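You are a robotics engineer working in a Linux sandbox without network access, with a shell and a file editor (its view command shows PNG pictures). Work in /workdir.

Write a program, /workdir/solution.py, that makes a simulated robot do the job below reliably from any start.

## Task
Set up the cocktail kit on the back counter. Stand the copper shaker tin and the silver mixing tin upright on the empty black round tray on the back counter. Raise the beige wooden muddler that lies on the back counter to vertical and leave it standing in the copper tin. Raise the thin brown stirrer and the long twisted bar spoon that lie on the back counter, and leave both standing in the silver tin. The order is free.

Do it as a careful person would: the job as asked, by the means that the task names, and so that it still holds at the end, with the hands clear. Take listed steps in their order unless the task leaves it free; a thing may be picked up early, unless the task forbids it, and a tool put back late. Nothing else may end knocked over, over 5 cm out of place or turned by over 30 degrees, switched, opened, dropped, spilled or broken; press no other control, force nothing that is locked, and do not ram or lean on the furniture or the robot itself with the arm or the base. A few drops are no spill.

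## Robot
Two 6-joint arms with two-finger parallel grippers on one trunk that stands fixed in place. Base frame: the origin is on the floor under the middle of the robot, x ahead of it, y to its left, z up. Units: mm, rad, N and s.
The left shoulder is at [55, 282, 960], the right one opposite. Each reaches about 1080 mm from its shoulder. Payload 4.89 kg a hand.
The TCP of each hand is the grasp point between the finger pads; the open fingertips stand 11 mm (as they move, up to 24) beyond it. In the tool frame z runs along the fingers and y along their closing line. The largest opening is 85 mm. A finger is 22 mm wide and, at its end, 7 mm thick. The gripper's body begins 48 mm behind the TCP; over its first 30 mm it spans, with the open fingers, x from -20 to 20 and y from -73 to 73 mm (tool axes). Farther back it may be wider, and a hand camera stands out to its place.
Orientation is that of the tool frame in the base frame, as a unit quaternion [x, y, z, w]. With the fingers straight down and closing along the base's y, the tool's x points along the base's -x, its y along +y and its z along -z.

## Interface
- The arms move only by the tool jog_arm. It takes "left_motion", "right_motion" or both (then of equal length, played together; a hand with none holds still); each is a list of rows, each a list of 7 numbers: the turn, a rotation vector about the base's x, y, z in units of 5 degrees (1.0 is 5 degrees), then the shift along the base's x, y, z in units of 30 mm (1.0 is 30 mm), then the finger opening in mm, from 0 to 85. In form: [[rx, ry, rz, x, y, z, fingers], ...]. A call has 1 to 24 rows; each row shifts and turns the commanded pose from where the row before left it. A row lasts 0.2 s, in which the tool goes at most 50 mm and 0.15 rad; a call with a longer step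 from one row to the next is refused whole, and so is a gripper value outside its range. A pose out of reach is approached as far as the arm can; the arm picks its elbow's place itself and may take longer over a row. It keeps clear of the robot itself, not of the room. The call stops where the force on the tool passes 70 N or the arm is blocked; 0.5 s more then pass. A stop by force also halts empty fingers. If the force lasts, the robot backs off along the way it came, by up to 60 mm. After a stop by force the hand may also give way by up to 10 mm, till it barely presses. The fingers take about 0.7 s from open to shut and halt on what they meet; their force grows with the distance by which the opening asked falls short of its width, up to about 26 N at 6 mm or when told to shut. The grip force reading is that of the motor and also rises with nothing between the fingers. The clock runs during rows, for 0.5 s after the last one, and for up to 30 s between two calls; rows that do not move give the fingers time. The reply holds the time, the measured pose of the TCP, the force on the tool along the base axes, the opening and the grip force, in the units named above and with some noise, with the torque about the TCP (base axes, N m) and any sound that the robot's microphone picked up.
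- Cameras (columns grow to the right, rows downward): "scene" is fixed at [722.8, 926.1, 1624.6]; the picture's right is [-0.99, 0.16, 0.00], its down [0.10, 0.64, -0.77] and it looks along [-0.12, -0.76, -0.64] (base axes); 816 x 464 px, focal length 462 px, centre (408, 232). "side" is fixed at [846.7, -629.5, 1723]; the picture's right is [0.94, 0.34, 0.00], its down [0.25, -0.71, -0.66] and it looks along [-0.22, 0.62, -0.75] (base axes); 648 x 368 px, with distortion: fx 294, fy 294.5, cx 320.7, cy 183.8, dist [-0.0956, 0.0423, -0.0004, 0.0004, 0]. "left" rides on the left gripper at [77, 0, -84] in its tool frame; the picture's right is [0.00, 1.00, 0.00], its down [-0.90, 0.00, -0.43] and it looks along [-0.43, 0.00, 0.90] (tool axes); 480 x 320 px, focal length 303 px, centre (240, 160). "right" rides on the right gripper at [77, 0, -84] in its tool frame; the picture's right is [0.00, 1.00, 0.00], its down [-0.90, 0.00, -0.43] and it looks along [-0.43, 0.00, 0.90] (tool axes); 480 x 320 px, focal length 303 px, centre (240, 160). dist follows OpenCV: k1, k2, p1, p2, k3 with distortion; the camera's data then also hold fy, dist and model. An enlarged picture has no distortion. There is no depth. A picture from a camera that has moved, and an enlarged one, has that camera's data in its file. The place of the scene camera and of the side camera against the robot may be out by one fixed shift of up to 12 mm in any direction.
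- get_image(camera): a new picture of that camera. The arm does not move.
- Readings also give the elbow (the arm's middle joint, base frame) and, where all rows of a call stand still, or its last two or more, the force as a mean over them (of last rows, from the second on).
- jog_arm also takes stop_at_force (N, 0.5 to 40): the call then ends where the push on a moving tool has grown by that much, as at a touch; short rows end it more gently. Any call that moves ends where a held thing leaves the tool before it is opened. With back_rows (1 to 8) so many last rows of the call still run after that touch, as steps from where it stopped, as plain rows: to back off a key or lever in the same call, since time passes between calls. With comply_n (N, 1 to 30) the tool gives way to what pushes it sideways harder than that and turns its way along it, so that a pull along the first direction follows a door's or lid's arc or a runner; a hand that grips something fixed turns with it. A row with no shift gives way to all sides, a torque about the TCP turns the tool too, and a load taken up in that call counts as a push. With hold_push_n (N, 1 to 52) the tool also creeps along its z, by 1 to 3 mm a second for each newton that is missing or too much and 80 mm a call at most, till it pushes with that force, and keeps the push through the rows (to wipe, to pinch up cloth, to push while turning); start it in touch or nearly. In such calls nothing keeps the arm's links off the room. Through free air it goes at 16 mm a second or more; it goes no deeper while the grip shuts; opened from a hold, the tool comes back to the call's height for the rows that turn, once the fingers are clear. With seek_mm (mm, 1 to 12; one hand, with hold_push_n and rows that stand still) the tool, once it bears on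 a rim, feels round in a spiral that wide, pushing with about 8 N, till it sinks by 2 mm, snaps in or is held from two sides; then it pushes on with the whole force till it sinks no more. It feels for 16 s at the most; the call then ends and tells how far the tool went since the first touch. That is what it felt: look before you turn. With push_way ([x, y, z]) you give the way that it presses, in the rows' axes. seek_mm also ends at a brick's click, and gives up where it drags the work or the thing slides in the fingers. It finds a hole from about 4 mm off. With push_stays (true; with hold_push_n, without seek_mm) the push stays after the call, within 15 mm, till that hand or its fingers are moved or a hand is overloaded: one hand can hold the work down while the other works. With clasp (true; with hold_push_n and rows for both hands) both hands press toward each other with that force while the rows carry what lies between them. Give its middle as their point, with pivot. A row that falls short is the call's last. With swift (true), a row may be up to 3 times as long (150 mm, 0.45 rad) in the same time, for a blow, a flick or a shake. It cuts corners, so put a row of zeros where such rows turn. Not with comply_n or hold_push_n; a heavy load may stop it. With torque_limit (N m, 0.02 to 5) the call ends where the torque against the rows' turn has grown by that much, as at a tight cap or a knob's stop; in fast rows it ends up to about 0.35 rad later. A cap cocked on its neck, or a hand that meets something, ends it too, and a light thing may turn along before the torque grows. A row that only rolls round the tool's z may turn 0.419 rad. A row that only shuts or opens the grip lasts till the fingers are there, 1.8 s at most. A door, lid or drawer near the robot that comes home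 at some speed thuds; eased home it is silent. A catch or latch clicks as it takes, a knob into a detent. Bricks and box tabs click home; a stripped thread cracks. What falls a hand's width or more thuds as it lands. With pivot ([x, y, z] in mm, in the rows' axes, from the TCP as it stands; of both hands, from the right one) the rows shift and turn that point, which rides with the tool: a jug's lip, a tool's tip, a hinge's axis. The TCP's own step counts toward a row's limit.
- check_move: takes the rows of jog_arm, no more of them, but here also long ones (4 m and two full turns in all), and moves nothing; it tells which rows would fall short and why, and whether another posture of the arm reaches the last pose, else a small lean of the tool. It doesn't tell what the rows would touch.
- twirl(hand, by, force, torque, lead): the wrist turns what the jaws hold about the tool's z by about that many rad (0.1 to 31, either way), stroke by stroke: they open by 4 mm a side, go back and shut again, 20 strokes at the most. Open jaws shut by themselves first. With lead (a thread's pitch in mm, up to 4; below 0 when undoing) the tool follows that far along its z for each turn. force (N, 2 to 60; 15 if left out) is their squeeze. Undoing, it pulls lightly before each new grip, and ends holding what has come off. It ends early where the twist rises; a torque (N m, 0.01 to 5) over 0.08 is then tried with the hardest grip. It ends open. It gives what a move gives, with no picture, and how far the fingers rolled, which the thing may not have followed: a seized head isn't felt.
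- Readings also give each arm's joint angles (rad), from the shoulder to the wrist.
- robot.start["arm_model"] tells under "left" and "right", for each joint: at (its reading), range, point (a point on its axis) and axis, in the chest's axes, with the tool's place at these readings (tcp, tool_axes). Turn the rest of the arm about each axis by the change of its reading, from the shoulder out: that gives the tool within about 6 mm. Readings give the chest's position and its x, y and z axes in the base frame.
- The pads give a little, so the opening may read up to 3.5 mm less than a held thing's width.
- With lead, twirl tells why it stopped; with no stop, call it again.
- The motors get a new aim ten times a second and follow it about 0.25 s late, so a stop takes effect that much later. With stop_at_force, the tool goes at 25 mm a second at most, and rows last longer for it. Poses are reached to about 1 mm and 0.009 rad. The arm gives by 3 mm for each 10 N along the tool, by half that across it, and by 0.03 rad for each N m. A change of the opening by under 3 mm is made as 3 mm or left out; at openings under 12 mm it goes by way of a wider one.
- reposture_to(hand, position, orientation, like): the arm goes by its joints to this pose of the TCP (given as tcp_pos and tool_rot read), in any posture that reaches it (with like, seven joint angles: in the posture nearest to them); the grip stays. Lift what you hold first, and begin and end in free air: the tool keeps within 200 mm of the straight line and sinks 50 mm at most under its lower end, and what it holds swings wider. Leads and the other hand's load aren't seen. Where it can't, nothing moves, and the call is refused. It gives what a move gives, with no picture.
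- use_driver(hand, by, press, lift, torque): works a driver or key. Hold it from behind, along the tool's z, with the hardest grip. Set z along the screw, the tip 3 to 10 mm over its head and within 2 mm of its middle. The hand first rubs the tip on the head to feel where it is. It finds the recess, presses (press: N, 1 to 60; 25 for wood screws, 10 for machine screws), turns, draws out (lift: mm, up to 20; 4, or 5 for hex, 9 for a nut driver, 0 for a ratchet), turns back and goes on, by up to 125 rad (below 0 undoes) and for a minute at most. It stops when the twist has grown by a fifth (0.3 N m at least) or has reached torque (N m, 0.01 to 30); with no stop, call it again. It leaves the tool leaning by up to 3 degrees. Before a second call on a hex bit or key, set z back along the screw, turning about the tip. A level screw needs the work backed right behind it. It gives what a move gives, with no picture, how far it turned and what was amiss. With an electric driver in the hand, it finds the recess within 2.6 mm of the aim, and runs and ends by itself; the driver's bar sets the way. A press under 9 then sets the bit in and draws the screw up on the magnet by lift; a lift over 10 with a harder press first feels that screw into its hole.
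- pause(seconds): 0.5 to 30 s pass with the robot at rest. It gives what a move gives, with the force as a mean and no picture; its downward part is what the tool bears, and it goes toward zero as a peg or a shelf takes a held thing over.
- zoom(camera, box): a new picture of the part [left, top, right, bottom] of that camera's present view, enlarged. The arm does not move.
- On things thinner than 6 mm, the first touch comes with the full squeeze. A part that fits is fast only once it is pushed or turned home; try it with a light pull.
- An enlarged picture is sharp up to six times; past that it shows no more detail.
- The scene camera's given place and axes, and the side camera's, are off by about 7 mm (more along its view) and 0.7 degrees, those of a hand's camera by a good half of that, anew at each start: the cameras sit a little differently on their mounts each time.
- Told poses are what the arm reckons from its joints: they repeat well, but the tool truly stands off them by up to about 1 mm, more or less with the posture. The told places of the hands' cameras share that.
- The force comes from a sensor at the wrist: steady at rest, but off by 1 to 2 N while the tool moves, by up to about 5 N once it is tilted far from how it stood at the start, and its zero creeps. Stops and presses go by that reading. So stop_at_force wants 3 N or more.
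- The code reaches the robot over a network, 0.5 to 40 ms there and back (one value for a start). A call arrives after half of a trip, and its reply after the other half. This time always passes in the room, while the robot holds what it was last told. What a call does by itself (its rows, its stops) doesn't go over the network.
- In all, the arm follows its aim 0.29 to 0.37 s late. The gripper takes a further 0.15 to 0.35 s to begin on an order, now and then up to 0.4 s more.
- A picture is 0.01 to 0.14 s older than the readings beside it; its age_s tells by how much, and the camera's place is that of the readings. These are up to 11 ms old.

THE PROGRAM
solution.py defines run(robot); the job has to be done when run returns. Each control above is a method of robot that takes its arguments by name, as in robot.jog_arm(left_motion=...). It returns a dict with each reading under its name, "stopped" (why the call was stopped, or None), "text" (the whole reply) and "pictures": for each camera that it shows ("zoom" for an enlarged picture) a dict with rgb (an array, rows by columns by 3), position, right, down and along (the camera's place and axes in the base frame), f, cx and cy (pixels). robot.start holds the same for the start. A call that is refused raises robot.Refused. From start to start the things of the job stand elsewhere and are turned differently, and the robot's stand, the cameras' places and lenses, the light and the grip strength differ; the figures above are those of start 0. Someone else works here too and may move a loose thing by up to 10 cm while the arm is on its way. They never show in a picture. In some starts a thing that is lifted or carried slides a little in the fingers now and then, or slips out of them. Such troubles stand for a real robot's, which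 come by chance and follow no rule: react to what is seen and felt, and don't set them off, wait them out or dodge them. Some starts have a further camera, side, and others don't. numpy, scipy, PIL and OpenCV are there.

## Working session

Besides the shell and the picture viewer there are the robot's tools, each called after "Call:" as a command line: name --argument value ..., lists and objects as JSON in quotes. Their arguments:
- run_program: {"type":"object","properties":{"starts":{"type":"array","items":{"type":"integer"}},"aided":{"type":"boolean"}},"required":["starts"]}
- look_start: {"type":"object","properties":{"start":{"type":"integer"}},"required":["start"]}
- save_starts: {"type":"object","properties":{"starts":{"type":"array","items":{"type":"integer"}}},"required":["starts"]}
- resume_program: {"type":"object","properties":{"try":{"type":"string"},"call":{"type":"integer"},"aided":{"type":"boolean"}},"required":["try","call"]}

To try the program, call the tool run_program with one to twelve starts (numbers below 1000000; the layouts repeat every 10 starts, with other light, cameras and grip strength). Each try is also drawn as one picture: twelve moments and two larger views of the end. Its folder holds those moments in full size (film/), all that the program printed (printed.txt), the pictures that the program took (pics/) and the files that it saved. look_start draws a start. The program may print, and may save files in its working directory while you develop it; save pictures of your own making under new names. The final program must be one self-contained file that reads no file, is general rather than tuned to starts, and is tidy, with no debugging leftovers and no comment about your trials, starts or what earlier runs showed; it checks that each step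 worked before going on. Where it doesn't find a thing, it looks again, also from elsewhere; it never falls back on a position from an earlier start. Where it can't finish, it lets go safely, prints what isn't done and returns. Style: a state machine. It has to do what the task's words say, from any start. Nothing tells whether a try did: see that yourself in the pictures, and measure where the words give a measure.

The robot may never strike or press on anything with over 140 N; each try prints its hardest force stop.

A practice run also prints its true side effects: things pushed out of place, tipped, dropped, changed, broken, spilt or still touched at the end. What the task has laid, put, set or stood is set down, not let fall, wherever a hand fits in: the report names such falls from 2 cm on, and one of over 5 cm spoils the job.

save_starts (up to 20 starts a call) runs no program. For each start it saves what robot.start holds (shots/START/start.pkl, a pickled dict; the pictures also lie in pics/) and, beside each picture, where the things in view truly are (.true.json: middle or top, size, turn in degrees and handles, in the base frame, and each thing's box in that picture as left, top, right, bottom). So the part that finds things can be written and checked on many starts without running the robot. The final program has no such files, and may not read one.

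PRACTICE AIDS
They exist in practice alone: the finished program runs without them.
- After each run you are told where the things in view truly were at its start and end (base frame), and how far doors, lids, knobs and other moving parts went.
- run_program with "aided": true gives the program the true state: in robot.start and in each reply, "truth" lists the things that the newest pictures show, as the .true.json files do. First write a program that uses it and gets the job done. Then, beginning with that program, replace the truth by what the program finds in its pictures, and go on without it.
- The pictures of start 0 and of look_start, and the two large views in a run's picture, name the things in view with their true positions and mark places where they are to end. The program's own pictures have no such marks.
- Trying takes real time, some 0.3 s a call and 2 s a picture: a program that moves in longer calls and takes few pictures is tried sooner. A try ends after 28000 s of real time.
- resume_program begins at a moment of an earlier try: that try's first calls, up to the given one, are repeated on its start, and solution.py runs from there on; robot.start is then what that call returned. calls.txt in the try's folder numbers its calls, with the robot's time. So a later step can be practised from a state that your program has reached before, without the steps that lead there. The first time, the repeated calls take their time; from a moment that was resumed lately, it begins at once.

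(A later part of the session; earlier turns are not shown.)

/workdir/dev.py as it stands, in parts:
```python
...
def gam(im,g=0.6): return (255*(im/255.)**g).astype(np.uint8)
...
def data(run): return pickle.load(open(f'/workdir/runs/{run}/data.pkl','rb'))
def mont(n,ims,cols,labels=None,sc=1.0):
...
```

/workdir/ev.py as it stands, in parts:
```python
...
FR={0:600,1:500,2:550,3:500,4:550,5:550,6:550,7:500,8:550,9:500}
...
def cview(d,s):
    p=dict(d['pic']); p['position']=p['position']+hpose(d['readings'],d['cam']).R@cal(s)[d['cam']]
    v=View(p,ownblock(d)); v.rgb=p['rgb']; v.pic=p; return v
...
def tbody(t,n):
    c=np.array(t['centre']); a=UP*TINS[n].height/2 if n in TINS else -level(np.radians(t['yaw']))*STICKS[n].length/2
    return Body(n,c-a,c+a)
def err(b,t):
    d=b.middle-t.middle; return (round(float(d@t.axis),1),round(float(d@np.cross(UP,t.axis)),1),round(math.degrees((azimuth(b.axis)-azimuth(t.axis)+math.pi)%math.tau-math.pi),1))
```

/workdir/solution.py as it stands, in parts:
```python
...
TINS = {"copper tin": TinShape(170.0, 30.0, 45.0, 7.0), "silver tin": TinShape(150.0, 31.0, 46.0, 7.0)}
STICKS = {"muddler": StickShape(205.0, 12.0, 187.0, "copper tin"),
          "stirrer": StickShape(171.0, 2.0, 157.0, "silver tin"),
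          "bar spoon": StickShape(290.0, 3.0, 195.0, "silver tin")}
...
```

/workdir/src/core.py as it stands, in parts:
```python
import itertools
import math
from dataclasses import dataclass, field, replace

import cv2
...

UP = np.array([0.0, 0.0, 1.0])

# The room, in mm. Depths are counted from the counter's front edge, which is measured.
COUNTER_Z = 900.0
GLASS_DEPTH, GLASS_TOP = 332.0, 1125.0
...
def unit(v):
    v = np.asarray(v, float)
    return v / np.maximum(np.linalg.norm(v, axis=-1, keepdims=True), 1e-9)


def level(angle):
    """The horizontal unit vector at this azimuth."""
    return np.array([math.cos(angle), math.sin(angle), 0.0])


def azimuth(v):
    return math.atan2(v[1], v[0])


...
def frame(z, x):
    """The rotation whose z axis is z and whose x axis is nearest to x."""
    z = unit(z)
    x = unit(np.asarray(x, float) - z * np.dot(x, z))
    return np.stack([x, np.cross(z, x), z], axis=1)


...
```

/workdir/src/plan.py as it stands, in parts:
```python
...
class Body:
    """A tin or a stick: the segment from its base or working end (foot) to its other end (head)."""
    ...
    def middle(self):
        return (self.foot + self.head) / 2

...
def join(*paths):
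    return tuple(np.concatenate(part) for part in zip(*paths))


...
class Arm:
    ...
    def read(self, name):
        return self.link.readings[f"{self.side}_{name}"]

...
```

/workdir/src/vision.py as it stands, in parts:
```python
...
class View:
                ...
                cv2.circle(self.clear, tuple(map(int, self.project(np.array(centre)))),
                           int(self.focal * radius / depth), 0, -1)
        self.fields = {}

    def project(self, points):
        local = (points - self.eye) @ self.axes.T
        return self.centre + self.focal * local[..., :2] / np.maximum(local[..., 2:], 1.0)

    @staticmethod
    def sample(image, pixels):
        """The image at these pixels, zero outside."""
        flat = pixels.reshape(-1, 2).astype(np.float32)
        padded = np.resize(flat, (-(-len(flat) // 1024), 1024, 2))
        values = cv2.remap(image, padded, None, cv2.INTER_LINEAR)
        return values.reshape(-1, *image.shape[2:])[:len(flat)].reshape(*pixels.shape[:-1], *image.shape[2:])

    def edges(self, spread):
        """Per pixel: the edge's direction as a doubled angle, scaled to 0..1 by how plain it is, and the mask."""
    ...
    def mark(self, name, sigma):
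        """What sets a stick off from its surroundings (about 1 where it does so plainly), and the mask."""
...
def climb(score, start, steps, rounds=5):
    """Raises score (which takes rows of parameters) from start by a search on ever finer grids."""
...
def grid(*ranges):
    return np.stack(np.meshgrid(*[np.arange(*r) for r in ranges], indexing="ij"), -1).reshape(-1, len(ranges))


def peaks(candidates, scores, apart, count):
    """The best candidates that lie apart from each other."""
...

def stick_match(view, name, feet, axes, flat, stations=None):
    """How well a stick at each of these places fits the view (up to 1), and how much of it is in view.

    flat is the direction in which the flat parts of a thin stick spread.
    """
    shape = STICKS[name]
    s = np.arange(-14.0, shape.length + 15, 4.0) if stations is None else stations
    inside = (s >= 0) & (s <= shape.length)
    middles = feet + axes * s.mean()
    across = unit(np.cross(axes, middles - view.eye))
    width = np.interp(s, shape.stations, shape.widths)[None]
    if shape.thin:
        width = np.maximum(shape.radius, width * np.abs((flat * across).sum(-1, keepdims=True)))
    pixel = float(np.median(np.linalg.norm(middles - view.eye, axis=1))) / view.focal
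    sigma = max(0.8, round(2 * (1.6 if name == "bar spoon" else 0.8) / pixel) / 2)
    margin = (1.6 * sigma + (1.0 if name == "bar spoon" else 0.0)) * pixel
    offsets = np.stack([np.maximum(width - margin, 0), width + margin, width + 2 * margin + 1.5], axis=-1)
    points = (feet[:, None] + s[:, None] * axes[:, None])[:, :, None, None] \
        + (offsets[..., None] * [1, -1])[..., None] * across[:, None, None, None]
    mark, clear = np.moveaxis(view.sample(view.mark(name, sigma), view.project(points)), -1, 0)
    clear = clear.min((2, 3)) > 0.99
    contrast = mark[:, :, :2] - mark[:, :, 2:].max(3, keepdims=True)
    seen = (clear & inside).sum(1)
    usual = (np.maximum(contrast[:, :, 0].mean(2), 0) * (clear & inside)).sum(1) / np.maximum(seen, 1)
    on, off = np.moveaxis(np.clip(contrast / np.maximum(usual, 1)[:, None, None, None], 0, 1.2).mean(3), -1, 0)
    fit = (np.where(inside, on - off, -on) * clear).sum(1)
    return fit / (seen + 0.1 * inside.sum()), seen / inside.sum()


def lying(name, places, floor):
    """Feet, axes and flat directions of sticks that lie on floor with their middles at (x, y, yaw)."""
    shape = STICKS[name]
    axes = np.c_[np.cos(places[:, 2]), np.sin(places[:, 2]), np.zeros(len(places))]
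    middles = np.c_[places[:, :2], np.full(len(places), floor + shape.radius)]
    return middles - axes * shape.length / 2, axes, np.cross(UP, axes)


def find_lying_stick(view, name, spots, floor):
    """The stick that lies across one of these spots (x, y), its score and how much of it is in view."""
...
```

```bash
cd /workdir && python3 - <<'E'
v=open('src/vision.py').read()
v=v.replace('''    @staticmethod
    def sample''','''    def without(self, bodies, front=None):
        """This view with the bodies masked out and, given the counter's front, all but the free counter top."""
        view = copy.copy(self)
        view.clear, view.fields = self.clear.copy(), {}
        for body in bodies:
            ring = frame(body.axis, (0.6, 0.7, 0.4))[:, :2] @ CIRCLE[:, :2].T
            ends = (body.foot - 4 * body.axis, body.head + 4 * body.axis)
            outline = np.vstack([end + ring.T * (radius + 5) for end, radius in zip(ends, body.radii)])
            if ((outline - self.eye) @ self.axes[2]).min() > 20:
                cv2.fillConvexPoly(view.clear, cv2.convexHull(self.project(outline).astype(np.int32)), 0)
        if front is not None:
            pixels = np.moveaxis(np.indices(self.clear.shape)[::-1], 0, -1)
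            rays = (pixels - self.centre) / self.focal @ self.axes[:2] + self.axes[2]
            depth = self.eye[0] + rays[..., 0] * (COUNTER_Z - self.eye[2]) / np.minimum(rays[..., 2], -1e-3) - front
            view.clear[(depth < 5) | (depth > GLASS_DEPTH)] = 0
        return view

    @staticmethod
    def sample''')
open('src/vision.py','w').write(v)
c=open('src/core.py').read()
c=c.replace('import itertools','import copy\nimport itertools').replace('UP = np.array([0.0, 0.0, 1.0])','UP = np.array([0.0, 0.0, 1.0])\nCIRCLE = np.array([[math.cos(a), math.sin(a), 0.0] for a in np.linspace(0, math.tau, 49)])')
open('src/core.py','w').write(c)
E
cat > t3.py <<'E'
from ev import *
ims=[];lab=[]
for n in STICKS:
  print(n)
  for s in range(1,11):
    D=data(f'006_start{s}'); F=FR[s%10]; K=D[0]['known']; out=[]; t=time.time()
    for i in (0,2,3,1):
        v=cview(D[i],s).without([tbody(K[m],m) for m in list(TINS)+['muddler'] if m!=n],F)
        b,q,seen=find_lying_stick(v,n,grid((F+5,F+320,2.5),(v.eye[1]-400,v.eye[1]+400,2.5)),900)
        ok=np.linalg.norm(b.middle-K[n]['centre'])<100
        out.append('%.2f/%.1f %s'%(q,seen,err(b,tbody(K[n],n)) if ok else '--'))
        if not ok and q>0.42 and seen>0.5:
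            im=gam(v.rgb); im[v.clear==0]//=2; cv2.line(im,*[tuple(v.project(p).astype(int).tolist()) for p in (b.foot,b.head)],(255,0,0)); ims.append(im); lab.append(f'{s} {i} {n} {q:.2f}')
    print(s,' | '.join(out))
mont('a',ims[:12],4,lab)
E
python3 t3.py
```

```text
stirrer
1 0.63/1.0 (-3.6, 0.6, 0.5) | 0.64/1.0 (-1.0, 1.9, 0.1) | 0.67/1.0 (5.5, 0.2, -0.4) | 0.16/0.3 --
2 0.57/1.0 (0.9, -1.6, 179.5) | 0.59/1.0 (9.8, -3.0, -0.5) | 0.69/1.0 (2.2, -0.2, 1.1) | 0.45/0.3 --
3 0.61/1.0 (-5.2, -0.9, 0.1) | 0.60/1.0 (-5.2, 1.6, 0.4) | 0.68/0.7 (0.9, 0.5, 179.7) | 0.29/0.4 --
4 0.59/1.0 (4.6, 5.1, -1.5) | 0.63/1.0 (-0.2, 4.9, -0.8) | 0.79/0.8 (6.6, 1.5, 0.1) | 0.53/0.3 --
5 0.60/0.9 (19.3, -0.9, 178.1) | 0.58/1.0 (3.5, -1.0, -0.8) | 0.65/1.0 (6.9, -6.4, -0.8) | 0.42/0.2 --
6 0.73/1.0 (-5.3, -4.4, -0.4) | 0.66/1.0 (-4.2, -5.2, -0.8) | 0.73/1.0 (-3.5, 1.3, -0.1) | 0.52/0.5 --
7 0.59/1.0 (-2.7, 3.2, -0.5) | 0.60/1.0 (-3.2, 3.8, 0.2) | 0.62/1.0 (-3.9, 4.9, 0.4) | 0.33/0.2 --
8 0.74/1.0 (1.5, -1.0, 0.3) | 0.77/1.0 (23.5, 0.5, 179.9) | 0.82/1.0 (-1.6, -0.4, 1.0) | 0.48/0.3 --
9 0.79/1.0 (-2.3, 4.2, 0.6) | 0.67/1.0 (-1.6, 1.7, -0.1) | 0.78/1.0 (17.0, -2.0, 179.8) | 0.18/0.0 --
10 0.60/1.0 (8.6, -6.2, -0.7) | 0.62/1.0 (13.2, -4.1, -0.9) | 0.62/0.5 (12.3, 4.2, -1.8) | 0.46/0.5 --
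muddler
1 0.69/1.0 (5.6, -0.6, 0.4) | 0.69/1.0 (5.3, -0.6, 0.4) | 0.66/0.8 (-2.4, -0.3, 0.1) | 0.29/0.2 --
2 0.68/1.0 (3.0, -2.1, -0.4) | 0.76/1.0 (9.9, -3.5, -0.4) | 0.45/0.1 (10.8, -6.9, 3.8) | 0.27/0.2 --
3 0.81/0.8 (-1.1, -0.2, -0.1) | 0.72/0.8 (-6.7, -0.2, 179.9) | 0.77/0.8 (0.4, -0.3, 179.9) | 0.34/0.2 --
4 0.71/0.8 (-2.5, 3.1, 179.9) | 0.73/0.7 (-1.3, 3.2, 179.5) | 0.14/0.4 -- | 0.28/0.2 --
5 0.76/0.9 (-1.0, -2.1, 0.1) | 0.75/0.9 (-6.0, 0.1, 0.3) | 0.84/0.8 (3.2, 0.7, 0.5) | 0.25/0.3 --
6 0.74/0.7 (-3.4, 4.1, -179.1) | 0.68/0.8 (-3.3, 3.0, 180.0) | 0.86/0.8 (2.5, 2.9, -179.8) | 0.35/0.2 --
7 0.77/1.0 (6.0, -2.8, -0.5) | 0.74/1.0 (3.6, -1.7, -0.5) | 0.84/0.8 (9.2, -2.9, -0.3) | 0.34/0.3 --
8 0.88/0.9 (6.2, -0.3, -0.1) | 0.77/0.9 (9.2, -0.9, -0.8) | 0.76/0.8 (6.0, 1.3, -1.7) | 0.45/0.2 --
9 0.67/0.8 (-0.7, -3.5, -0.6) | 0.72/0.9 (-11.5, -0.5, -0.6) | 0.19/0.1 -- | 0.25/0.2 --
10 0.70/1.0 (3.1, -5.7, -0.1) | 0.72/1.0 (3.0, -4.0, 0.1) | 0.78/0.7 (0.4, 3.3, 179.4) | 0.26/0.2 --
bar spoon
1 0.77/1.0 (3.1, -1.6, 0.7) | 0.74/1.0 (1.5, -2.5, 0.5) | 0.80/0.5 -- | 0.44/0.1 --
2 0.78/1.0 (-2.1, 1.1, 0.7) | 0.77/1.0 (-3.1, 3.0, 0.9) | 0.81/0.6 (8.2, 0.0, 0.2) | 0.46/0.3 --
3 0.77/1.0 (6.2, 0.5, 0.0) | 0.83/0.8 (35.6, 0.0, -180.0) | 0.69/0.4 (1.4, -1.2, 0.5) | 0.39/0.2 --
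4 0.78/0.9 (17.1, 0.1, 179.2) | 0.72/0.9 (14.9, -0.3, 179.9) | 0.82/0.9 (24.8, 0.4, -179.7) | 0.43/0.3 --
5 0.76/0.9 (1.6, 1.3, -0.2) | 0.84/0.9 (0.5, 0.2, -0.9) | 0.32/0.2 -- | 0.57/0.3 --
6 0.73/1.0 (4.1, -2.9, -0.7) | 0.83/0.8 (12.5, -2.3, 179.3) | 0.54/0.3 -- | 0.68/0.3 --
7 0.77/1.0 (-0.6, 2.0, -180.0) | 0.81/1.0 (-2.5, 1.5, 0.7) | 0.76/0.7 (-3.2, 3.0, 1.1) | 0.35/0.1 --
8 0.79/1.0 (-0.4, 0.1, 0.1) | 0.80/0.6 (-0.1, -1.4, -1.7) | 0.32/0.6 -- | 0.42/0.2 --
9 0.79/1.0 (0.3, 1.7, 0.7) | 0.81/0.8 (29.8, -0.2, -179.7) | 0.61/0.3 (-4.2, 5.0, 2.5) | 0.58/0.2 --
10 0.75/0.6 (1.3, 2.8, -179.2) | 0.73/0.4 (-91.0, -0.1, 1.2) | 0.29/0.4 -- | 0.39/0.2 --
```

View /workdir/v/a.png

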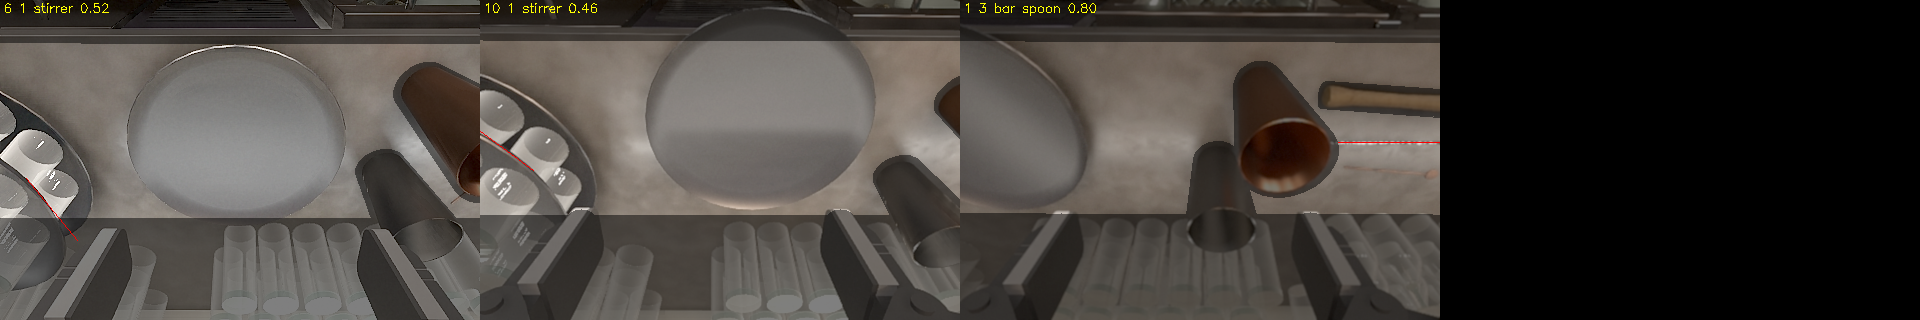

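```bash
cd /workdir && cat > t3.py <<'E'
from ev import *
ims=[]
for s in range(1,11):
  D=data(f'006_start{s}'); F=FR[s%10]; K=D[0]['known']
  for n in STICKS:
    v=cview(D[0],s); t=tbody(K[n],n); sh=STICKS[n]
    feet,axes,flat=lying(n,np.array([[*t.middle[:2],azimuth(t.axis)]]),900)
    p,q=climb(lambda P:stick_match(v,n,*lying(n,P,900))[0],[*t.middle[:2],azimuth(t.axis)],(1.5,1.5,0.01),3)
    feet,axes,flat=lying(n,p[None],900)
    S=np.arange(-40,330,1.);T=np.arange(-22,23,1.)
    across=flat[0] if sh.thin else unit(np.cross(axes[0],t.middle-v.eye))
    px=v.project(feet[0]+S[None,:,None]*axes[0]+T[:,None,None]*across)
    if n=='bar spoon':
        L=v.sample(v.light,px); bg=np.linspace(L[:4].mean(0),L[-4:].mean(0),len(T)); bg=ndimage.gaussian_filter1d(bg,5,axis=1)
        m=np.clip((np.abs(L-bg)-0.12)/0.2,0,1); m=np.maximum(m,np.clip(v.sample(v.mark(n,0.8),px)[...,0]-0.7,0,1))
    else:
        L=v.sample(v.mark(n,0.8),px)[...,0]; bg=np.linspace(L[:4].mean(0),L[-4:].mean(0),len(T)); m=L-bg; m/=np.median(m[22,60:200]); 
        m=np.clip(m*2-0.5,0,1)
    im=np.zeros((90,len(S),3),np.uint8); im[:45]=(m*255)[...,None]
    w=m.sum(0); im[np.clip(89-w*1.3,45,89).astype(int),np.arange(len(S))]=(255,255,0)
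    w=2*np.interp(S,sh.stations,sh.widths,0,0); im[np.clip(89-w*1.3,45,89).astype(int),np.arange(len(S))]=(255,0,0)
    ims.append(im)
mont('a',ims,3,sc=1.5)
E
python3 t3.py
```

```text
(no output)
```

View /workdir/v/a.png

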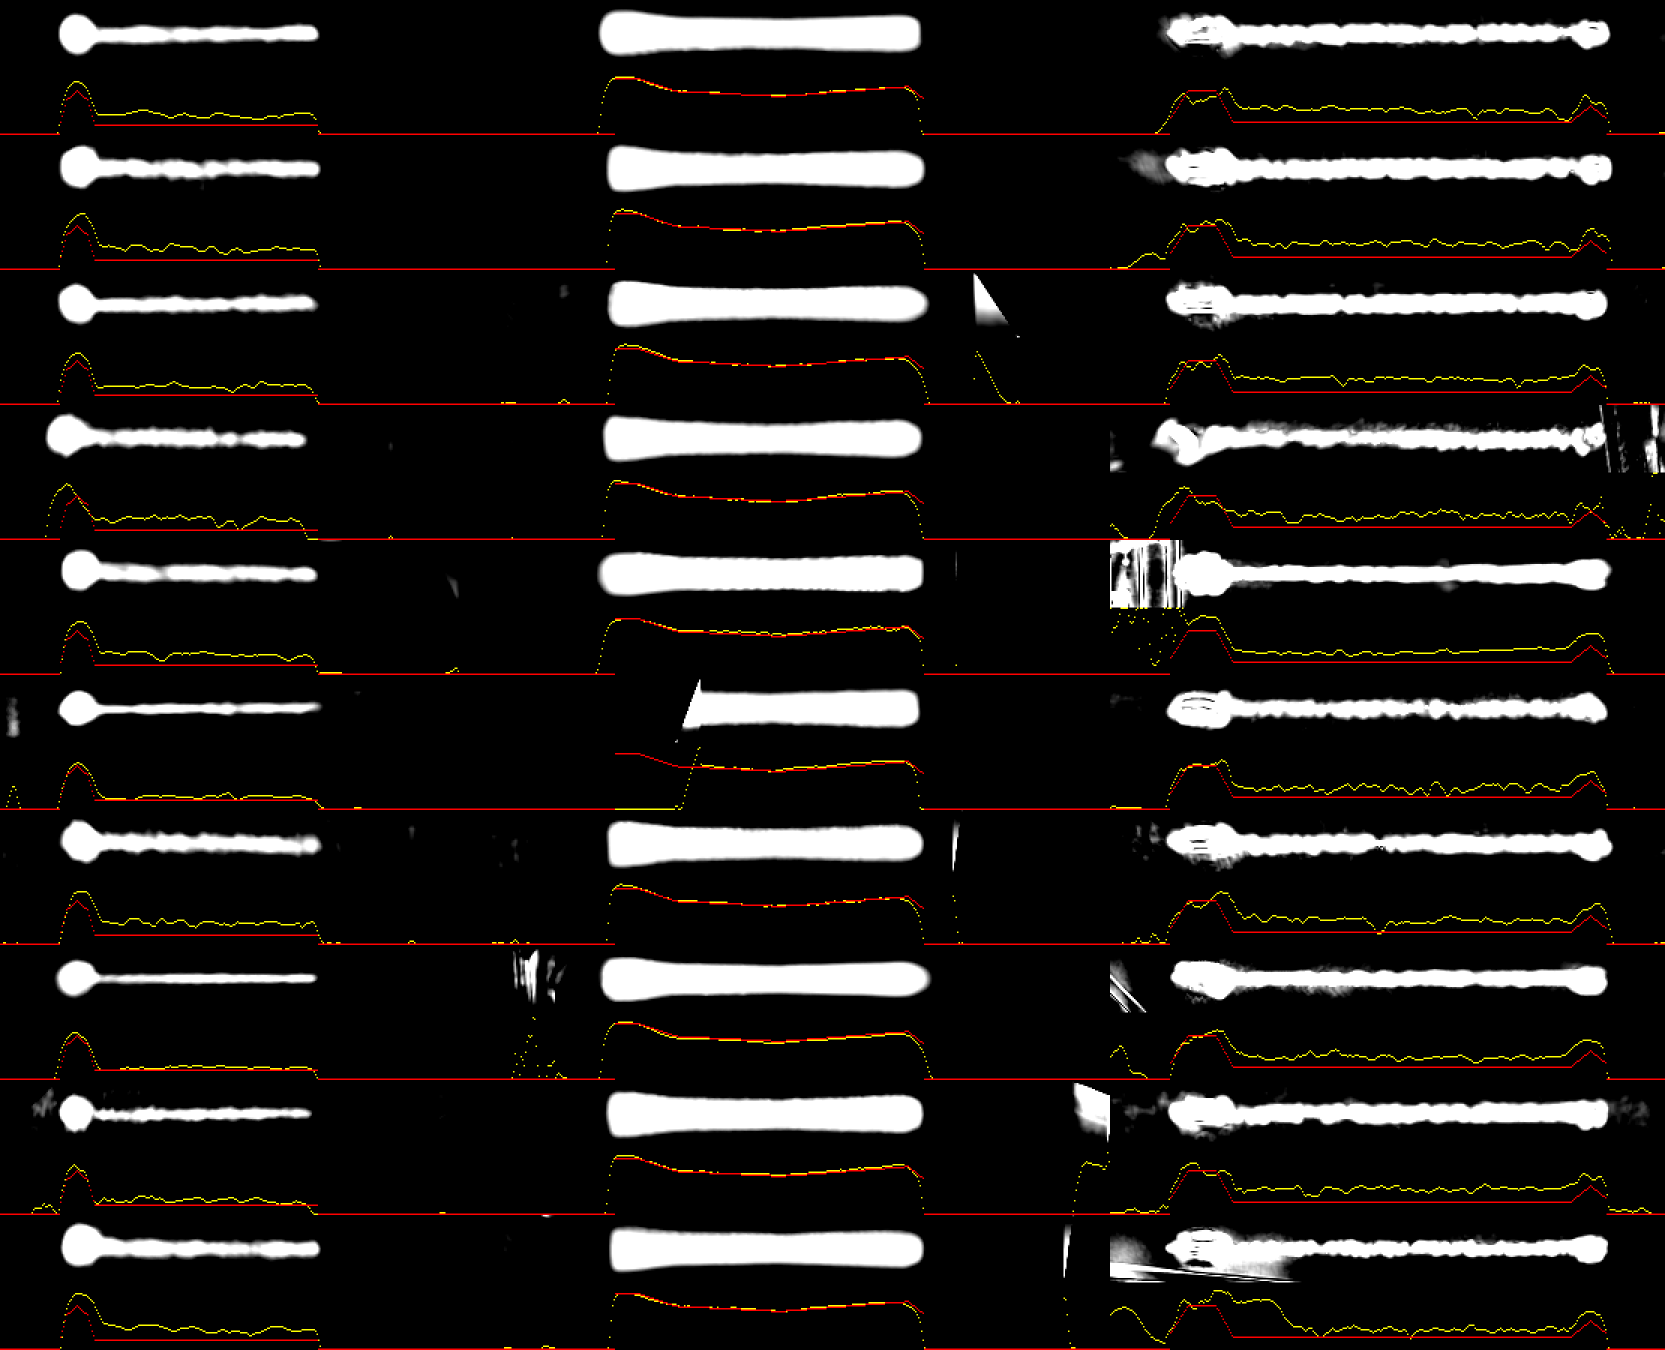

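```bash
cd /workdir && python3 - <<'E'
v=open('src/vision.py').read()
v=v[:v.index('def stick_match')]
v+='''def grain(view, name, points):
    """The size in mm of a pixel at these points, and the blur in pixels that suits the stick there."""
    pixel = float(np.median(np.linalg.norm(points - view.eye, axis=-1))) / view.focal
    return pixel, max(0.8, round(2 * (1.8 if name == "bar spoon" else 0.8) / pixel) / 2)


def ridge(view, name, origins, axes, stations):
    """How plainly the shaft of a stick runs along each of these lines (up to 1)."""
    points = origins[:, None] + stations[:, None] * axes[:, None]
    across = unit(np.cross(axes, origins - view.eye))[:, None]
    pixel, sigma = grain(view, name, origins)
    core, beside = 0.5 * STICKS[name].radius, 1.2 * STICKS[name].radius + 3.5 * sigma * pixel
    mark, clear = np.moveaxis([view.sample(view.mark(name, sigma), view.project(points + offset * across))
                               for offset in (-core, core, -beside, beside)], -1, 0)
    clear = clear.min(0) > 0.99
    plain = np.tanh(1.5 * np.maximum(mark[:2].mean(0) - mark[2:].max(0), 0))
    return (plain * clear).sum(1) / (clear.sum(1) + 0.1 * len(stations))


@dataclass
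class Sighting:
    body: Body
    score: float
    seen: float = 1.0    # the part of it that was in view


def trace(view, stick, sideways, slack, flat=True):
    """Fits the stick's silhouette near its supposed place, up to slack along it and either way round.

    The stick is taken to lie in the plane of its axis and sideways; flat says that its flat parts face the camera.
    """
    name, shape = stick.name, STICKS[stick.name]
    s, t = np.arange(-slack, shape.length + slack + 1.0), np.arange(-24.0, 25.0)
    pixel, sigma = grain(view, name, stick.middle)
    widths = np.interp(np.arange(shape.length + 1), shape.stations, shape.widths)
    if shape.thin:
        widths = np.maximum(widths * flat, shape.radius) + 0.5 * pixel
    template = np.clip(widths[:, None] + 0.5 - np.abs(t[6:-6]), 0, 1).astype(np.float32)
    for _ in range(2):
        axis = stick.axis
        across = unit(np.cross(axis, stick.middle - view.eye))
        sideways = unit(sideways - axis * (sideways @ axis))
        step = sideways / (sideways @ across)
        pixels = view.project(stick.foot + s[:, None, None] * axis + t[:, None] * (sideways if flat and shape.thin
                                                                                  else step))
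        mark, clear = np.moveaxis(view.sample(view.mark(name, sigma), pixels), -1, 0)
        clear = (clear > 0.99) * (clear[:, 20:-20].min(1, keepdims=True) > 0.99)
        with warnings.catch_warnings():
            warnings.simplefilter("ignore")
            flanks = np.where(clear, mark, np.nan)[:, np.abs(t) > max(shape.widths) + 3]
            mark = np.nan_to_num(mark - np.nanmedian(flanks, axis=1, keepdims=True)) * clear
        peak = max(0.5, np.percentile(mark[slack:-slack, 22:-22].max(1), 60))
        presence = np.clip(2 * mark / peak - 0.5, 0, 1)
        gain = ((presence - 0.5) * clear).astype(np.float32)
        fits = np.array([cv2.matchTemplate(gain, way, cv2.TM_CCORR) for way in (template, template[::-1].copy())])
        flipped, first, shift = np.unravel_index(fits.argmax(), fits.shape)
        rows, placed = slice(first, first + len(template)), np.zeros_like(gain)
        placed[rows, shift:shift + template.shape[1]] = template[::-1] if flipped else template
        weight = presence * ndimage.maximum_filter1d(placed, 9, axis=1)
        mass = weight.sum(1)
        centres = weight @ t / np.maximum(mass, 1e-6)
        lean, offset = np.polyfit(s, centres, 1, w=np.minimum(mass, 3) + 1e-3)
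        ends = [stick.foot + at * axis + (offset + lean * at) * (sideways if flat and shape.thin else step)
                for at in s[rows][[0, -1]]]
        stick = Body(name, *(ends[::-1] if flipped else ends))
    shown = float((placed * clear).sum())
    return Sighting(stick, 2 * float(fits.max()) / (shown + 1), shown / float(placed.sum()))


def find_lying_stick(view, name, spots):
    """The best sighting of a stick that lies level across one of these spots."""
    shape = STICKS[name]
    mark = view.mark(name, grain(view, name, spots)[1])
    near = ndimage.grey_opening(mark[..., 0], int(8 * shape.radius / grain(view, name, spots)[0]) + 5)
    strength = view.sample((mark[..., 0] - near) * mark[..., 1], view.project(spots))
    spots = spots[np.argsort(-strength)[:1000 if shape.thin else 3000]][::1 if shape.thin else 3]
    yaws = np.arange(0, math.pi, math.pi / 36)
    places = np.c_[np.repeat(spots, len(yaws), axis=0), np.tile(yaws, len(spots))]

    def score(places, reach):
        axes = np.c_[np.cos(places[:, 3]), np.sin(places[:, 3]), np.zeros(len(places))]
        return ridge(view, name, places[:, :3], axes, np.linspace(-reach, reach, 9))

    found = []
    for place in peaks(places, score(places, 32), (60, 60, 60, 0.3), 4):
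        aside = np.r_[level(place[3] + math.pi / 2), 0]
        (shift, turned), _ = climb(lambda p: score(place + p[:, :1] * aside + p[:, 1:] * [0, 0, 0, 1], 50),
                                   (0, 0), (1, 0.02), 2)
        middle, half = (place + shift * aside)[:3], level(place[3] + turned) * shape.length / 2
        rough = trace(view, Body(name, middle - half, middle + half), aside[:3], int(shape.length / 2)).body
        sighting = trace(view, rough, aside[:3], 30)
        stick = sighting.body
        sighting.score *= ridge(view, name, stick.foot[None], stick.axis[None], np.arange(45, shape.length - 20, 4))[0]
        found.append(sighting)
    return max(found, key=lambda sighting: sighting.score * min(sighting.seen, 0.8))
'''
open('src/vision.py','w').write(v)
c=open('src/core.py').read()
c=c.replace('import math\n','import math\nimport warnings\n')
open('src/core.py','w').write(c)
E
cat > t4.py <<'E'
from ev import *
ims=[];lab=[]
for n in STICKS:
  print(n)
  for s in range(1,11):
    D=data(f'006_start{s}'); F=FR[s%10]; K=D[0]['known']; out=[]; t=time.time()
    for i in (0,2,3,1):
        v=cview(D[i],s).without([tbody(K[m],m) for m in list(TINS)+['muddler'] if m!=n],F if n!='muddler' else None)
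        r=find_lying_stick(v,n,grid((F+5,F+320,2.5),(max(v.eye[1]-400,K['medium round tray']['centre'][1]-160),v.eye[1]+400,2.5),(900+STICKS[n].radius,950,100)))
        b,q,seen=r.body,r.score,r.seen
        ok=np.linalg.norm(b.middle-K[n]['centre'])<100
        out.append('%.2f/%.1f %s'%(q,seen,err(b,tbody(K[n],n)) if ok else '--'))
        if not ok and q>0.3 and seen>0.5:
            im=gam(v.rgb); im[v.clear==0]//=2; cv2.line(im,*[tuple(v.project(p).astype(int).tolist()) for p in (b.foot,b.head)],(255,0,0)); ims.append(im); lab.append(f'{s} {i} {n} {q:.2f}')
    print(s,' | '.join(out),'%.1f'%(time.time()-t))
if ims: mont('a',ims[:12],4,lab)
E
python3 t4.py
```

```text
stirrer
1 0.83/1.0 (-3.1, 1.0, 0.2) | 0.81/1.0 (-3.4, 1.8, 0.4) | 0.76/1.0 (2.2, 0.3, 0.2) | 0.15/0.6 -- 0.9
2 0.76/1.0 (-0.6, -1.9, 0.2) | 0.73/1.0 (0.9, -3.6, 0.5) | 0.76/1.0 (3.3, 0.3, 0.4) | 0.00/0.4 -- 0.8
3 0.83/1.0 (-5.8, -0.2, -0.2) | 0.86/1.0 (-5.4, 1.5, -0.4) | 0.63/0.8 (-1.1, 0.2, 179.4) | 0.03/0.5 -- 0.8
4 0.81/1.0 (-3.3, 4.8, -0.0) | 0.82/1.0 (-6.7, 4.6, -0.0) | 0.73/0.6 (-2.5, 1.4, 0.0) | 0.12/0.8 -- 0.8
5 0.77/1.0 (-2.4, -1.2, -0.2) | 0.73/1.0 (-1.8, -1.6, -0.1) | 0.68/1.0 (1.0, -7.2, -0.0) | 0.00/0.9 -- 0.9
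6 0.66/1.0 (-4.9, -4.4, -0.5) | 0.68/1.0 (-2.8, -5.1, -0.7) | 0.65/1.0 (-3.4, 1.4, -0.1) | 0.00/0.2 (-2.7, -11.9, -168.6) 0.9
7 0.84/1.0 (-0.7, 2.8, 0.5) | 0.86/1.0 (-1.6, 2.6, 0.7) | 0.77/1.0 (-2.9, 4.6, 0.5) | 0.12/0.9 -- 0.9
8 0.68/1.0 (0.6, -1.0, 0.3) | 0.66/1.0 (2.6, 0.4, 0.4) | 0.69/1.0 (-3.3, 0.1, 0.3) | 0.08/0.6 -- 0.9
9 0.63/1.0 (-2.8, 4.3, 0.4) | 0.57/1.0 (-1.3, 1.7, 0.1) | 0.60/1.0 (-3.2, -2.2, -0.1) | 0.00/0.4 -- 0.9
10 0.77/1.0 (-0.1, -6.3, 0.3) | 0.78/1.0 (1.8, -4.4, 0.2) | 0.80/0.7 (-3.0, 5.2, 0.3) | 0.02/0.5 -- 0.9
muddler
1 0.83/1.0 (0.8, -0.6, 0.4) | 0.85/1.0 (2.3, -0.9, 0.3) | 0.83/0.8 (-2.0, -0.3, 0.1) | 0.09/1.0 -- 0.7
2 0.84/1.0 (-0.3, -1.8, -0.4) | 0.84/0.9 (2.0, -3.4, -0.4) | 0.22/0.2 -- | 0.10/1.0 -- 0.8
3 0.84/1.0 (-6.3, -0.6, 0.2) | 0.86/1.0 (-5.4, -0.3, 0.0) | 0.84/0.7 (0.7, -0.2, -0.2) | 0.38/1.0 -- 0.7
4 0.83/1.0 (0.1, 3.0, -0.1) | 0.83/0.7 (0.8, 3.3, -0.4) | 0.00/0.0 -- | -0.00/0.2 -- 0.7
5 0.86/1.0 (-1.2, -1.8, -0.1) | 0.83/1.0 (-0.5, -0.2, 0.5) | 0.77/1.0 (4.6, 0.6, 0.6) | 0.03/1.0 -- 0.7
6 0.83/0.7 (-3.1, 4.3, 0.6) | 0.85/1.0 (-3.8, 3.1, -0.0) | 0.82/1.0 (0.1, 2.9, 0.2) | 0.43/1.0 -- 0.7
7 0.83/1.0 (2.2, -2.7, -0.5) | 0.84/1.0 (0.4, -2.0, -0.6) | 0.83/0.8 (5.0, -2.8, -0.5) | 0.28/1.0 -- 0.7
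8 0.81/1.0 (-2.0, -0.2, -0.2) | 0.75/1.0 (-1.1, -0.5, -0.6) | 0.78/0.9 (-4.9, 1.9, -1.4) | 0.29/1.0 -- 0.7
9 0.86/1.0 (-1.4, -3.1, -1.0) | 0.86/1.0 (-3.9, -0.5, -0.7) | 0.35/0.3 (13.0, 7.5, -5.6) | -0.02/0.8 -- 0.7
10 0.82/1.0 (0.3, -5.1, -0.3) | 0.82/1.0 (-1.5, -3.9, -0.1) | 0.81/0.7 (2.2, 3.3, -0.7) | 0.00/0.1 -- 0.8
bar spoon
1 0.42/1.0 (4.1, -1.6, 1.0) | 0.39/1.0 (0.0, -2.6, -179.4) | 0.73/0.5 -- | 0.00/0.2 (-20.3, -51.6, -21.8) 0.9
2 0.46/1.0 (0.9, 1.0, 0.9) | 0.37/1.0 (-2.6, 2.7, -179.0) | 0.78/0.5 (25.3, 0.2, -179.5) | 0.06/0.2 -- 0.9
3 0.32/1.0 (5.4, 0.8, -179.8) | 0.73/0.7 (34.6, 0.1, -179.9) | 0.72/0.5 (-1.3, -2.5, -0.2) | 0.29/0.3 -- 0.9
4 0.53/0.8 (20.8, -0.1, 179.1) | 0.52/0.8 (19.3, -0.1, 179.9) | 0.62/0.7 (26.4, 0.3, -179.7) | 0.00/0.0 -- 0.8
5 0.57/0.9 (-4.1, 1.4, -0.3) | 0.60/0.9 (-4.5, 0.4, -0.7) | 0.27/0.3 -- | 0.35/0.2 -- 0.9
6 0.46/1.0 (4.6, -3.0, -0.6) | 0.74/0.7 (6.3, -2.0, -0.7) | 0.23/0.8 -- | 0.39/0.3 -- 0.8
7 0.43/1.0 (-1.1, 1.9, 0.4) | 0.46/1.0 (-2.0, 1.7, 0.5) | 0.70/0.5 (25.3, 3.7, -179.1) | 0.06/0.2 -- 0.8
8 0.46/1.0 (0.2, 0.1, 0.2) | 0.61/0.6 (2.4, -0.2, 179.7) | 0.09/0.7 -- | 0.00/0.2 -- 0.8
9 0.55/1.0 (0.2, 1.6, 0.9) | 0.72/0.7 (30.2, -0.4, -179.9) | 0.65/0.4 (-5.7, -0.6, -0.2) | 0.40/0.3 -- 0.9
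10 0.67/0.8 (0.4, 2.9, 0.4) | 0.64/0.5 (23.9, 1.9, 179.9) | 0.10/0.5 -- | 0.00/0.0 -- 0.9
```

```bash
cd /workdir && python3 - <<'E'
v=open('src/vision.py').read()
a=v.index('def trace'); b=v.index('def find_lying_stick')
v=v[:a]+'''def silhouette(view, name, pixels, sigma):
    """For a strip of pixels along a stick: how surely each shows the stick (0 to 1), and whether it is in view."""
    mark, clear = np.moveaxis(view.sample(view.mark(name, sigma), pixels), -1, 0)
    clear = clear > 0.99
    flanks = np.ones(pixels.shape[1], bool)
    flanks[7:-7] = False
    clear &= (clear & flanks).sum(1, keepdims=True) >= 4

    def against_flanks(strip):
        masked = np.ma.array(strip, mask=~(clear & flanks))
        return (strip - np.ma.median(masked, axis=1).filled(0)[:, None]) * clear

    mark = against_flanks(mark)
    peak = max(0.5, np.percentile(mark[:, 20:-20].max(1), 75))
    presence = 2 * mark / peak - 0.5
    if name == "bar spoon":
        presence = np.maximum(presence, np.abs(against_flanks(view.sample(view.light, pixels))) / 0.2 - 0.7)
    return np.clip(presence, 0, 1), clear


def trace(view, stick, sideways, slack, flat=True):
    """Fits the stick's silhouette near its supposed place, up to slack along it and either way round.

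    The stick is taken to lie in the plane of its axis and sideways; flat says that its flat parts lie in it too.
    """
    name, shape = stick.name, STICKS[stick.name]
    s, t = np.arange(-slack, shape.length + slack + 1.0), np.arange(-24.0, 25.0)
    pixel, sigma = grain(view, name, stick.middle)
    widths = np.interp(np.arange(shape.length + 1), shape.stations, shape.widths)
    if shape.thin:
        widths = np.maximum(widths * flat, shape.radius + 0.4 * pixel)
    template = np.clip(widths[:, None] + 0.5 - np.abs(t[6:-6]), 0, 1).astype(np.float32)
    for _ in range(2):
        axis = stick.axis
        step = unit(sideways - axis * (sideways @ axis))
        if not (flat and shape.thin):
            step = step / abs(step @ unit(np.cross(axis, stick.middle - view.eye)))
        presence, clear = silhouette(view, name, view.project(stick.foot + s[:, None, None] * axis + t[:, None] * step),
                                     sigma)
        gain = ((presence - 0.5) * clear).astype(np.float32)
        fits = np.array([cv2.matchTemplate(gain, way, cv2.TM_CCORR) for way in (template, template[::-1].copy())])
        flipped, first, shift = np.unravel_index(fits.argmax(), fits.shape)
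        rows, placed = slice(first, first + len(template)), np.zeros_like(gain)
        placed[rows, shift:shift + template.shape[1]] = template[::-1] if flipped else template
        weight = presence * ndimage.maximum_filter1d(placed, 9, axis=1)
        mass = weight.sum(1)
        lean, offset = np.polyfit(s, weight @ t / np.maximum(mass, 1e-6), 1, w=np.minimum(mass, 3) + 1e-3)
        ends = [stick.foot + at * axis + (offset + lean * at) * step for at in s[rows][[0, -1]]]
        stick = Body(name, *(ends[::-1] if flipped else ends))
    return Sighting(stick, 2 * float(fits.max() / ((placed * clear).sum() + 1)), float(clear[rows, 18 + shift].mean()))


'''+v[b:]
open('src/vision.py','w').write(v)
c=open('src/core.py').read()
c=c.replace('import warnings\n','')
open('src/core.py','w').write(c)
E
python3 t4.py
```

```text
stirrer
1 0.82/1.0 (-3.6, 1.0, 0.2) | 0.82/1.0 (-3.4, 1.8, 0.3) | 0.77/1.0 (1.9, 0.3, 0.1) | 0.17/0.6 -- 0.9
2 0.76/1.0 (-1.0, -1.8, 0.2) | 0.74/1.0 (0.4, -3.5, 0.5) | 0.76/1.0 (3.3, 0.3, 0.4) | 0.13/0.4 -- 0.8
3 0.83/1.0 (-5.2, -0.2, -0.2) | 0.87/1.0 (-5.4, 1.5, -0.4) | 0.66/0.7 (-0.4, 0.2, 179.4) | 0.09/0.8 -- 0.8
4 0.81/1.0 (-4.3, 4.8, -0.1) | 0.83/1.0 (-7.5, 4.6, -0.1) | 0.75/0.8 (-2.6, 1.5, -0.1) | 0.13/0.7 -- 0.8
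5 0.77/1.0 (-3.0, -1.2, -0.3) | 0.72/1.0 (-2.3, -1.5, -0.2) | 0.67/1.0 (0.7, -7.2, -0.1) | 0.00/0.4 -- 0.8
6 0.67/1.0 (-4.8, -4.4, -0.5) | 0.70/1.0 (-3.7, -5.1, -0.7) | 0.65/1.0 (-3.4, 1.4, -0.1) | 0.00/0.1 (5.9, -32.8, -151.9) 0.8
7 0.84/1.0 (-0.7, 2.8, 0.5) | 0.86/1.0 (-2.1, 2.7, 0.7) | 0.77/1.0 (-3.2, 4.6, 0.5) | 0.08/1.0 -- 0.8
8 0.72/1.0 (0.3, -1.0, 0.3) | 0.69/1.0 (1.6, 0.4, 0.5) | 0.72/1.0 (-3.4, 0.1, 0.3) | 0.11/0.8 -- 0.9
9 0.65/1.0 (-2.8, 4.3, 0.4) | 0.59/1.0 (-0.9, 1.7, 0.1) | 0.60/1.0 (-3.7, -2.2, -0.0) | 0.00/0.2 -- 0.9
10 0.77/1.0 (-0.1, -6.2, 0.3) | 0.79/1.0 (1.7, -4.4, 0.2) | 0.80/0.6 (-3.4, 5.1, 0.1) | 0.01/0.6 -- 0.9
muddler
1 0.83/1.0 (0.8, -0.6, 0.4) | 0.85/1.0 (2.6, -0.9, 0.3) | 0.81/0.8 (-1.6, -0.9, -0.6) | 0.08/1.0 -- 0.7
2 0.84/1.0 (0.1, -1.8, -0.4) | 0.82/0.9 (1.7, -3.0, -1.1) | 0.00/0.1 (49.8, 69.8, 126.8) | 0.09/1.0 -- 0.8
3 0.83/1.0 (-6.3, -0.6, 0.2) | 0.86/1.0 (-5.4, -0.3, 0.0) | 0.84/0.8 (-0.1, 0.1, -0.5) | 0.15/1.0 -- 0.7
4 0.83/1.0 (-0.1, 3.0, -0.1) | 0.83/0.7 (0.2, 3.5, -0.6) | 0.00/0.0 -- | -0.00/0.2 -- 0.7
5 0.86/1.0 (-1.2, -1.8, -0.1) | 0.82/1.0 (-1.2, -0.2, 0.5) | 0.77/1.0 (4.4, 0.6, 0.6) | -0.01/0.9 -- 0.7
6 0.83/0.7 (-3.6, 4.4, 0.5) | 0.85/1.0 (-3.3, 3.1, -0.0) | 0.82/1.0 (0.1, 2.9, 0.2) | 0.15/1.0 -- 0.7
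7 0.83/1.0 (2.2, -2.7, -0.5) | 0.84/1.0 (0.8, -2.0, -0.6) | 0.78/0.9 (4.9, -2.0, -1.8) | 0.13/1.0 -- 0.7
8 0.79/1.0 (-2.3, -0.2, -0.2) | 0.74/1.0 (-0.9, -0.5, -0.6) | 0.75/0.9 (-0.1, 2.0, -0.9) | 0.22/1.0 -- 0.7
9 0.86/1.0 (-1.0, -3.1, -1.0) | 0.86/1.0 (-3.9, -0.5, -0.7) | 0.18/0.3 (13.7, 15.1, -10.9) | -0.03/1.0 -- 0.7
10 0.81/1.0 (-0.2, -5.1, -0.3) | 0.82/1.0 (-1.1, -3.9, -0.1) | 0.77/0.7 (1.9, 4.2, -1.7) | -0.00/0.0 -- 0.6
bar spoon
1 0.67/1.0 (5.1, -1.3, 0.5) | 0.68/1.0 (2.0, -2.5, 0.8) | 0.76/0.6 -- | 0.00/0.2 (-34.9, -69.1, -33.0) 0.8
2 0.81/1.0 (0.7, 1.1, 0.7) | 0.69/1.0 (-1.6, 2.8, 0.9) | 0.73/0.7 (2.4, 0.1, -0.1) | 0.09/0.4 -- 0.8
3 0.71/1.0 (6.2, 1.0, 0.0) | 0.69/1.0 (5.6, -0.1, 0.1) | 0.70/0.4 (0.6, -3.4, -1.3) | 0.00/0.5 -- 0.8
4 0.58/1.0 (-7.3, 0.3, -1.0) | 0.60/1.0 (-5.9, 0.0, -0.1) | 0.60/1.0 (-1.9, 0.3, 0.6) | 0.03/0.4 -- 0.9
5 0.70/0.9 (-1.1, 1.3, -0.2) | 0.83/0.9 (-1.0, -0.5, -0.3) | 0.22/0.4 -- | 0.24/0.4 -- 0.9
6 0.77/1.0 (4.1, -3.0, -0.8) | 0.82/0.8 (6.1, -2.0, -0.8) | 0.26/0.8 -- | 0.50/0.3 -- 0.9
7 0.76/1.0 (-1.1, 2.0, 0.2) | 0.71/1.0 (-1.5, 1.7, 0.4) | 0.75/0.7 (-1.3, 3.3, 0.2) | 0.01/0.3 -- 0.9
8 0.69/1.0 (0.8, 0.1, 0.2) | 0.73/0.8 (2.4, -1.2, 0.3) | 0.17/0.7 -- | 0.06/0.6 -- 0.9
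9 0.74/1.0 (0.7, 1.8, 0.6) | 0.70/0.9 (2.3, -0.8, 0.4) | 0.31/0.6 -- | 0.00/0.3 -- 0.9
10 0.73/1.0 (1.4, 2.6, 0.7) | 0.66/0.7 (3.1, 1.9, 0.7) | 0.11/0.4 -- | 0.01/0.3 -- 0.9
```

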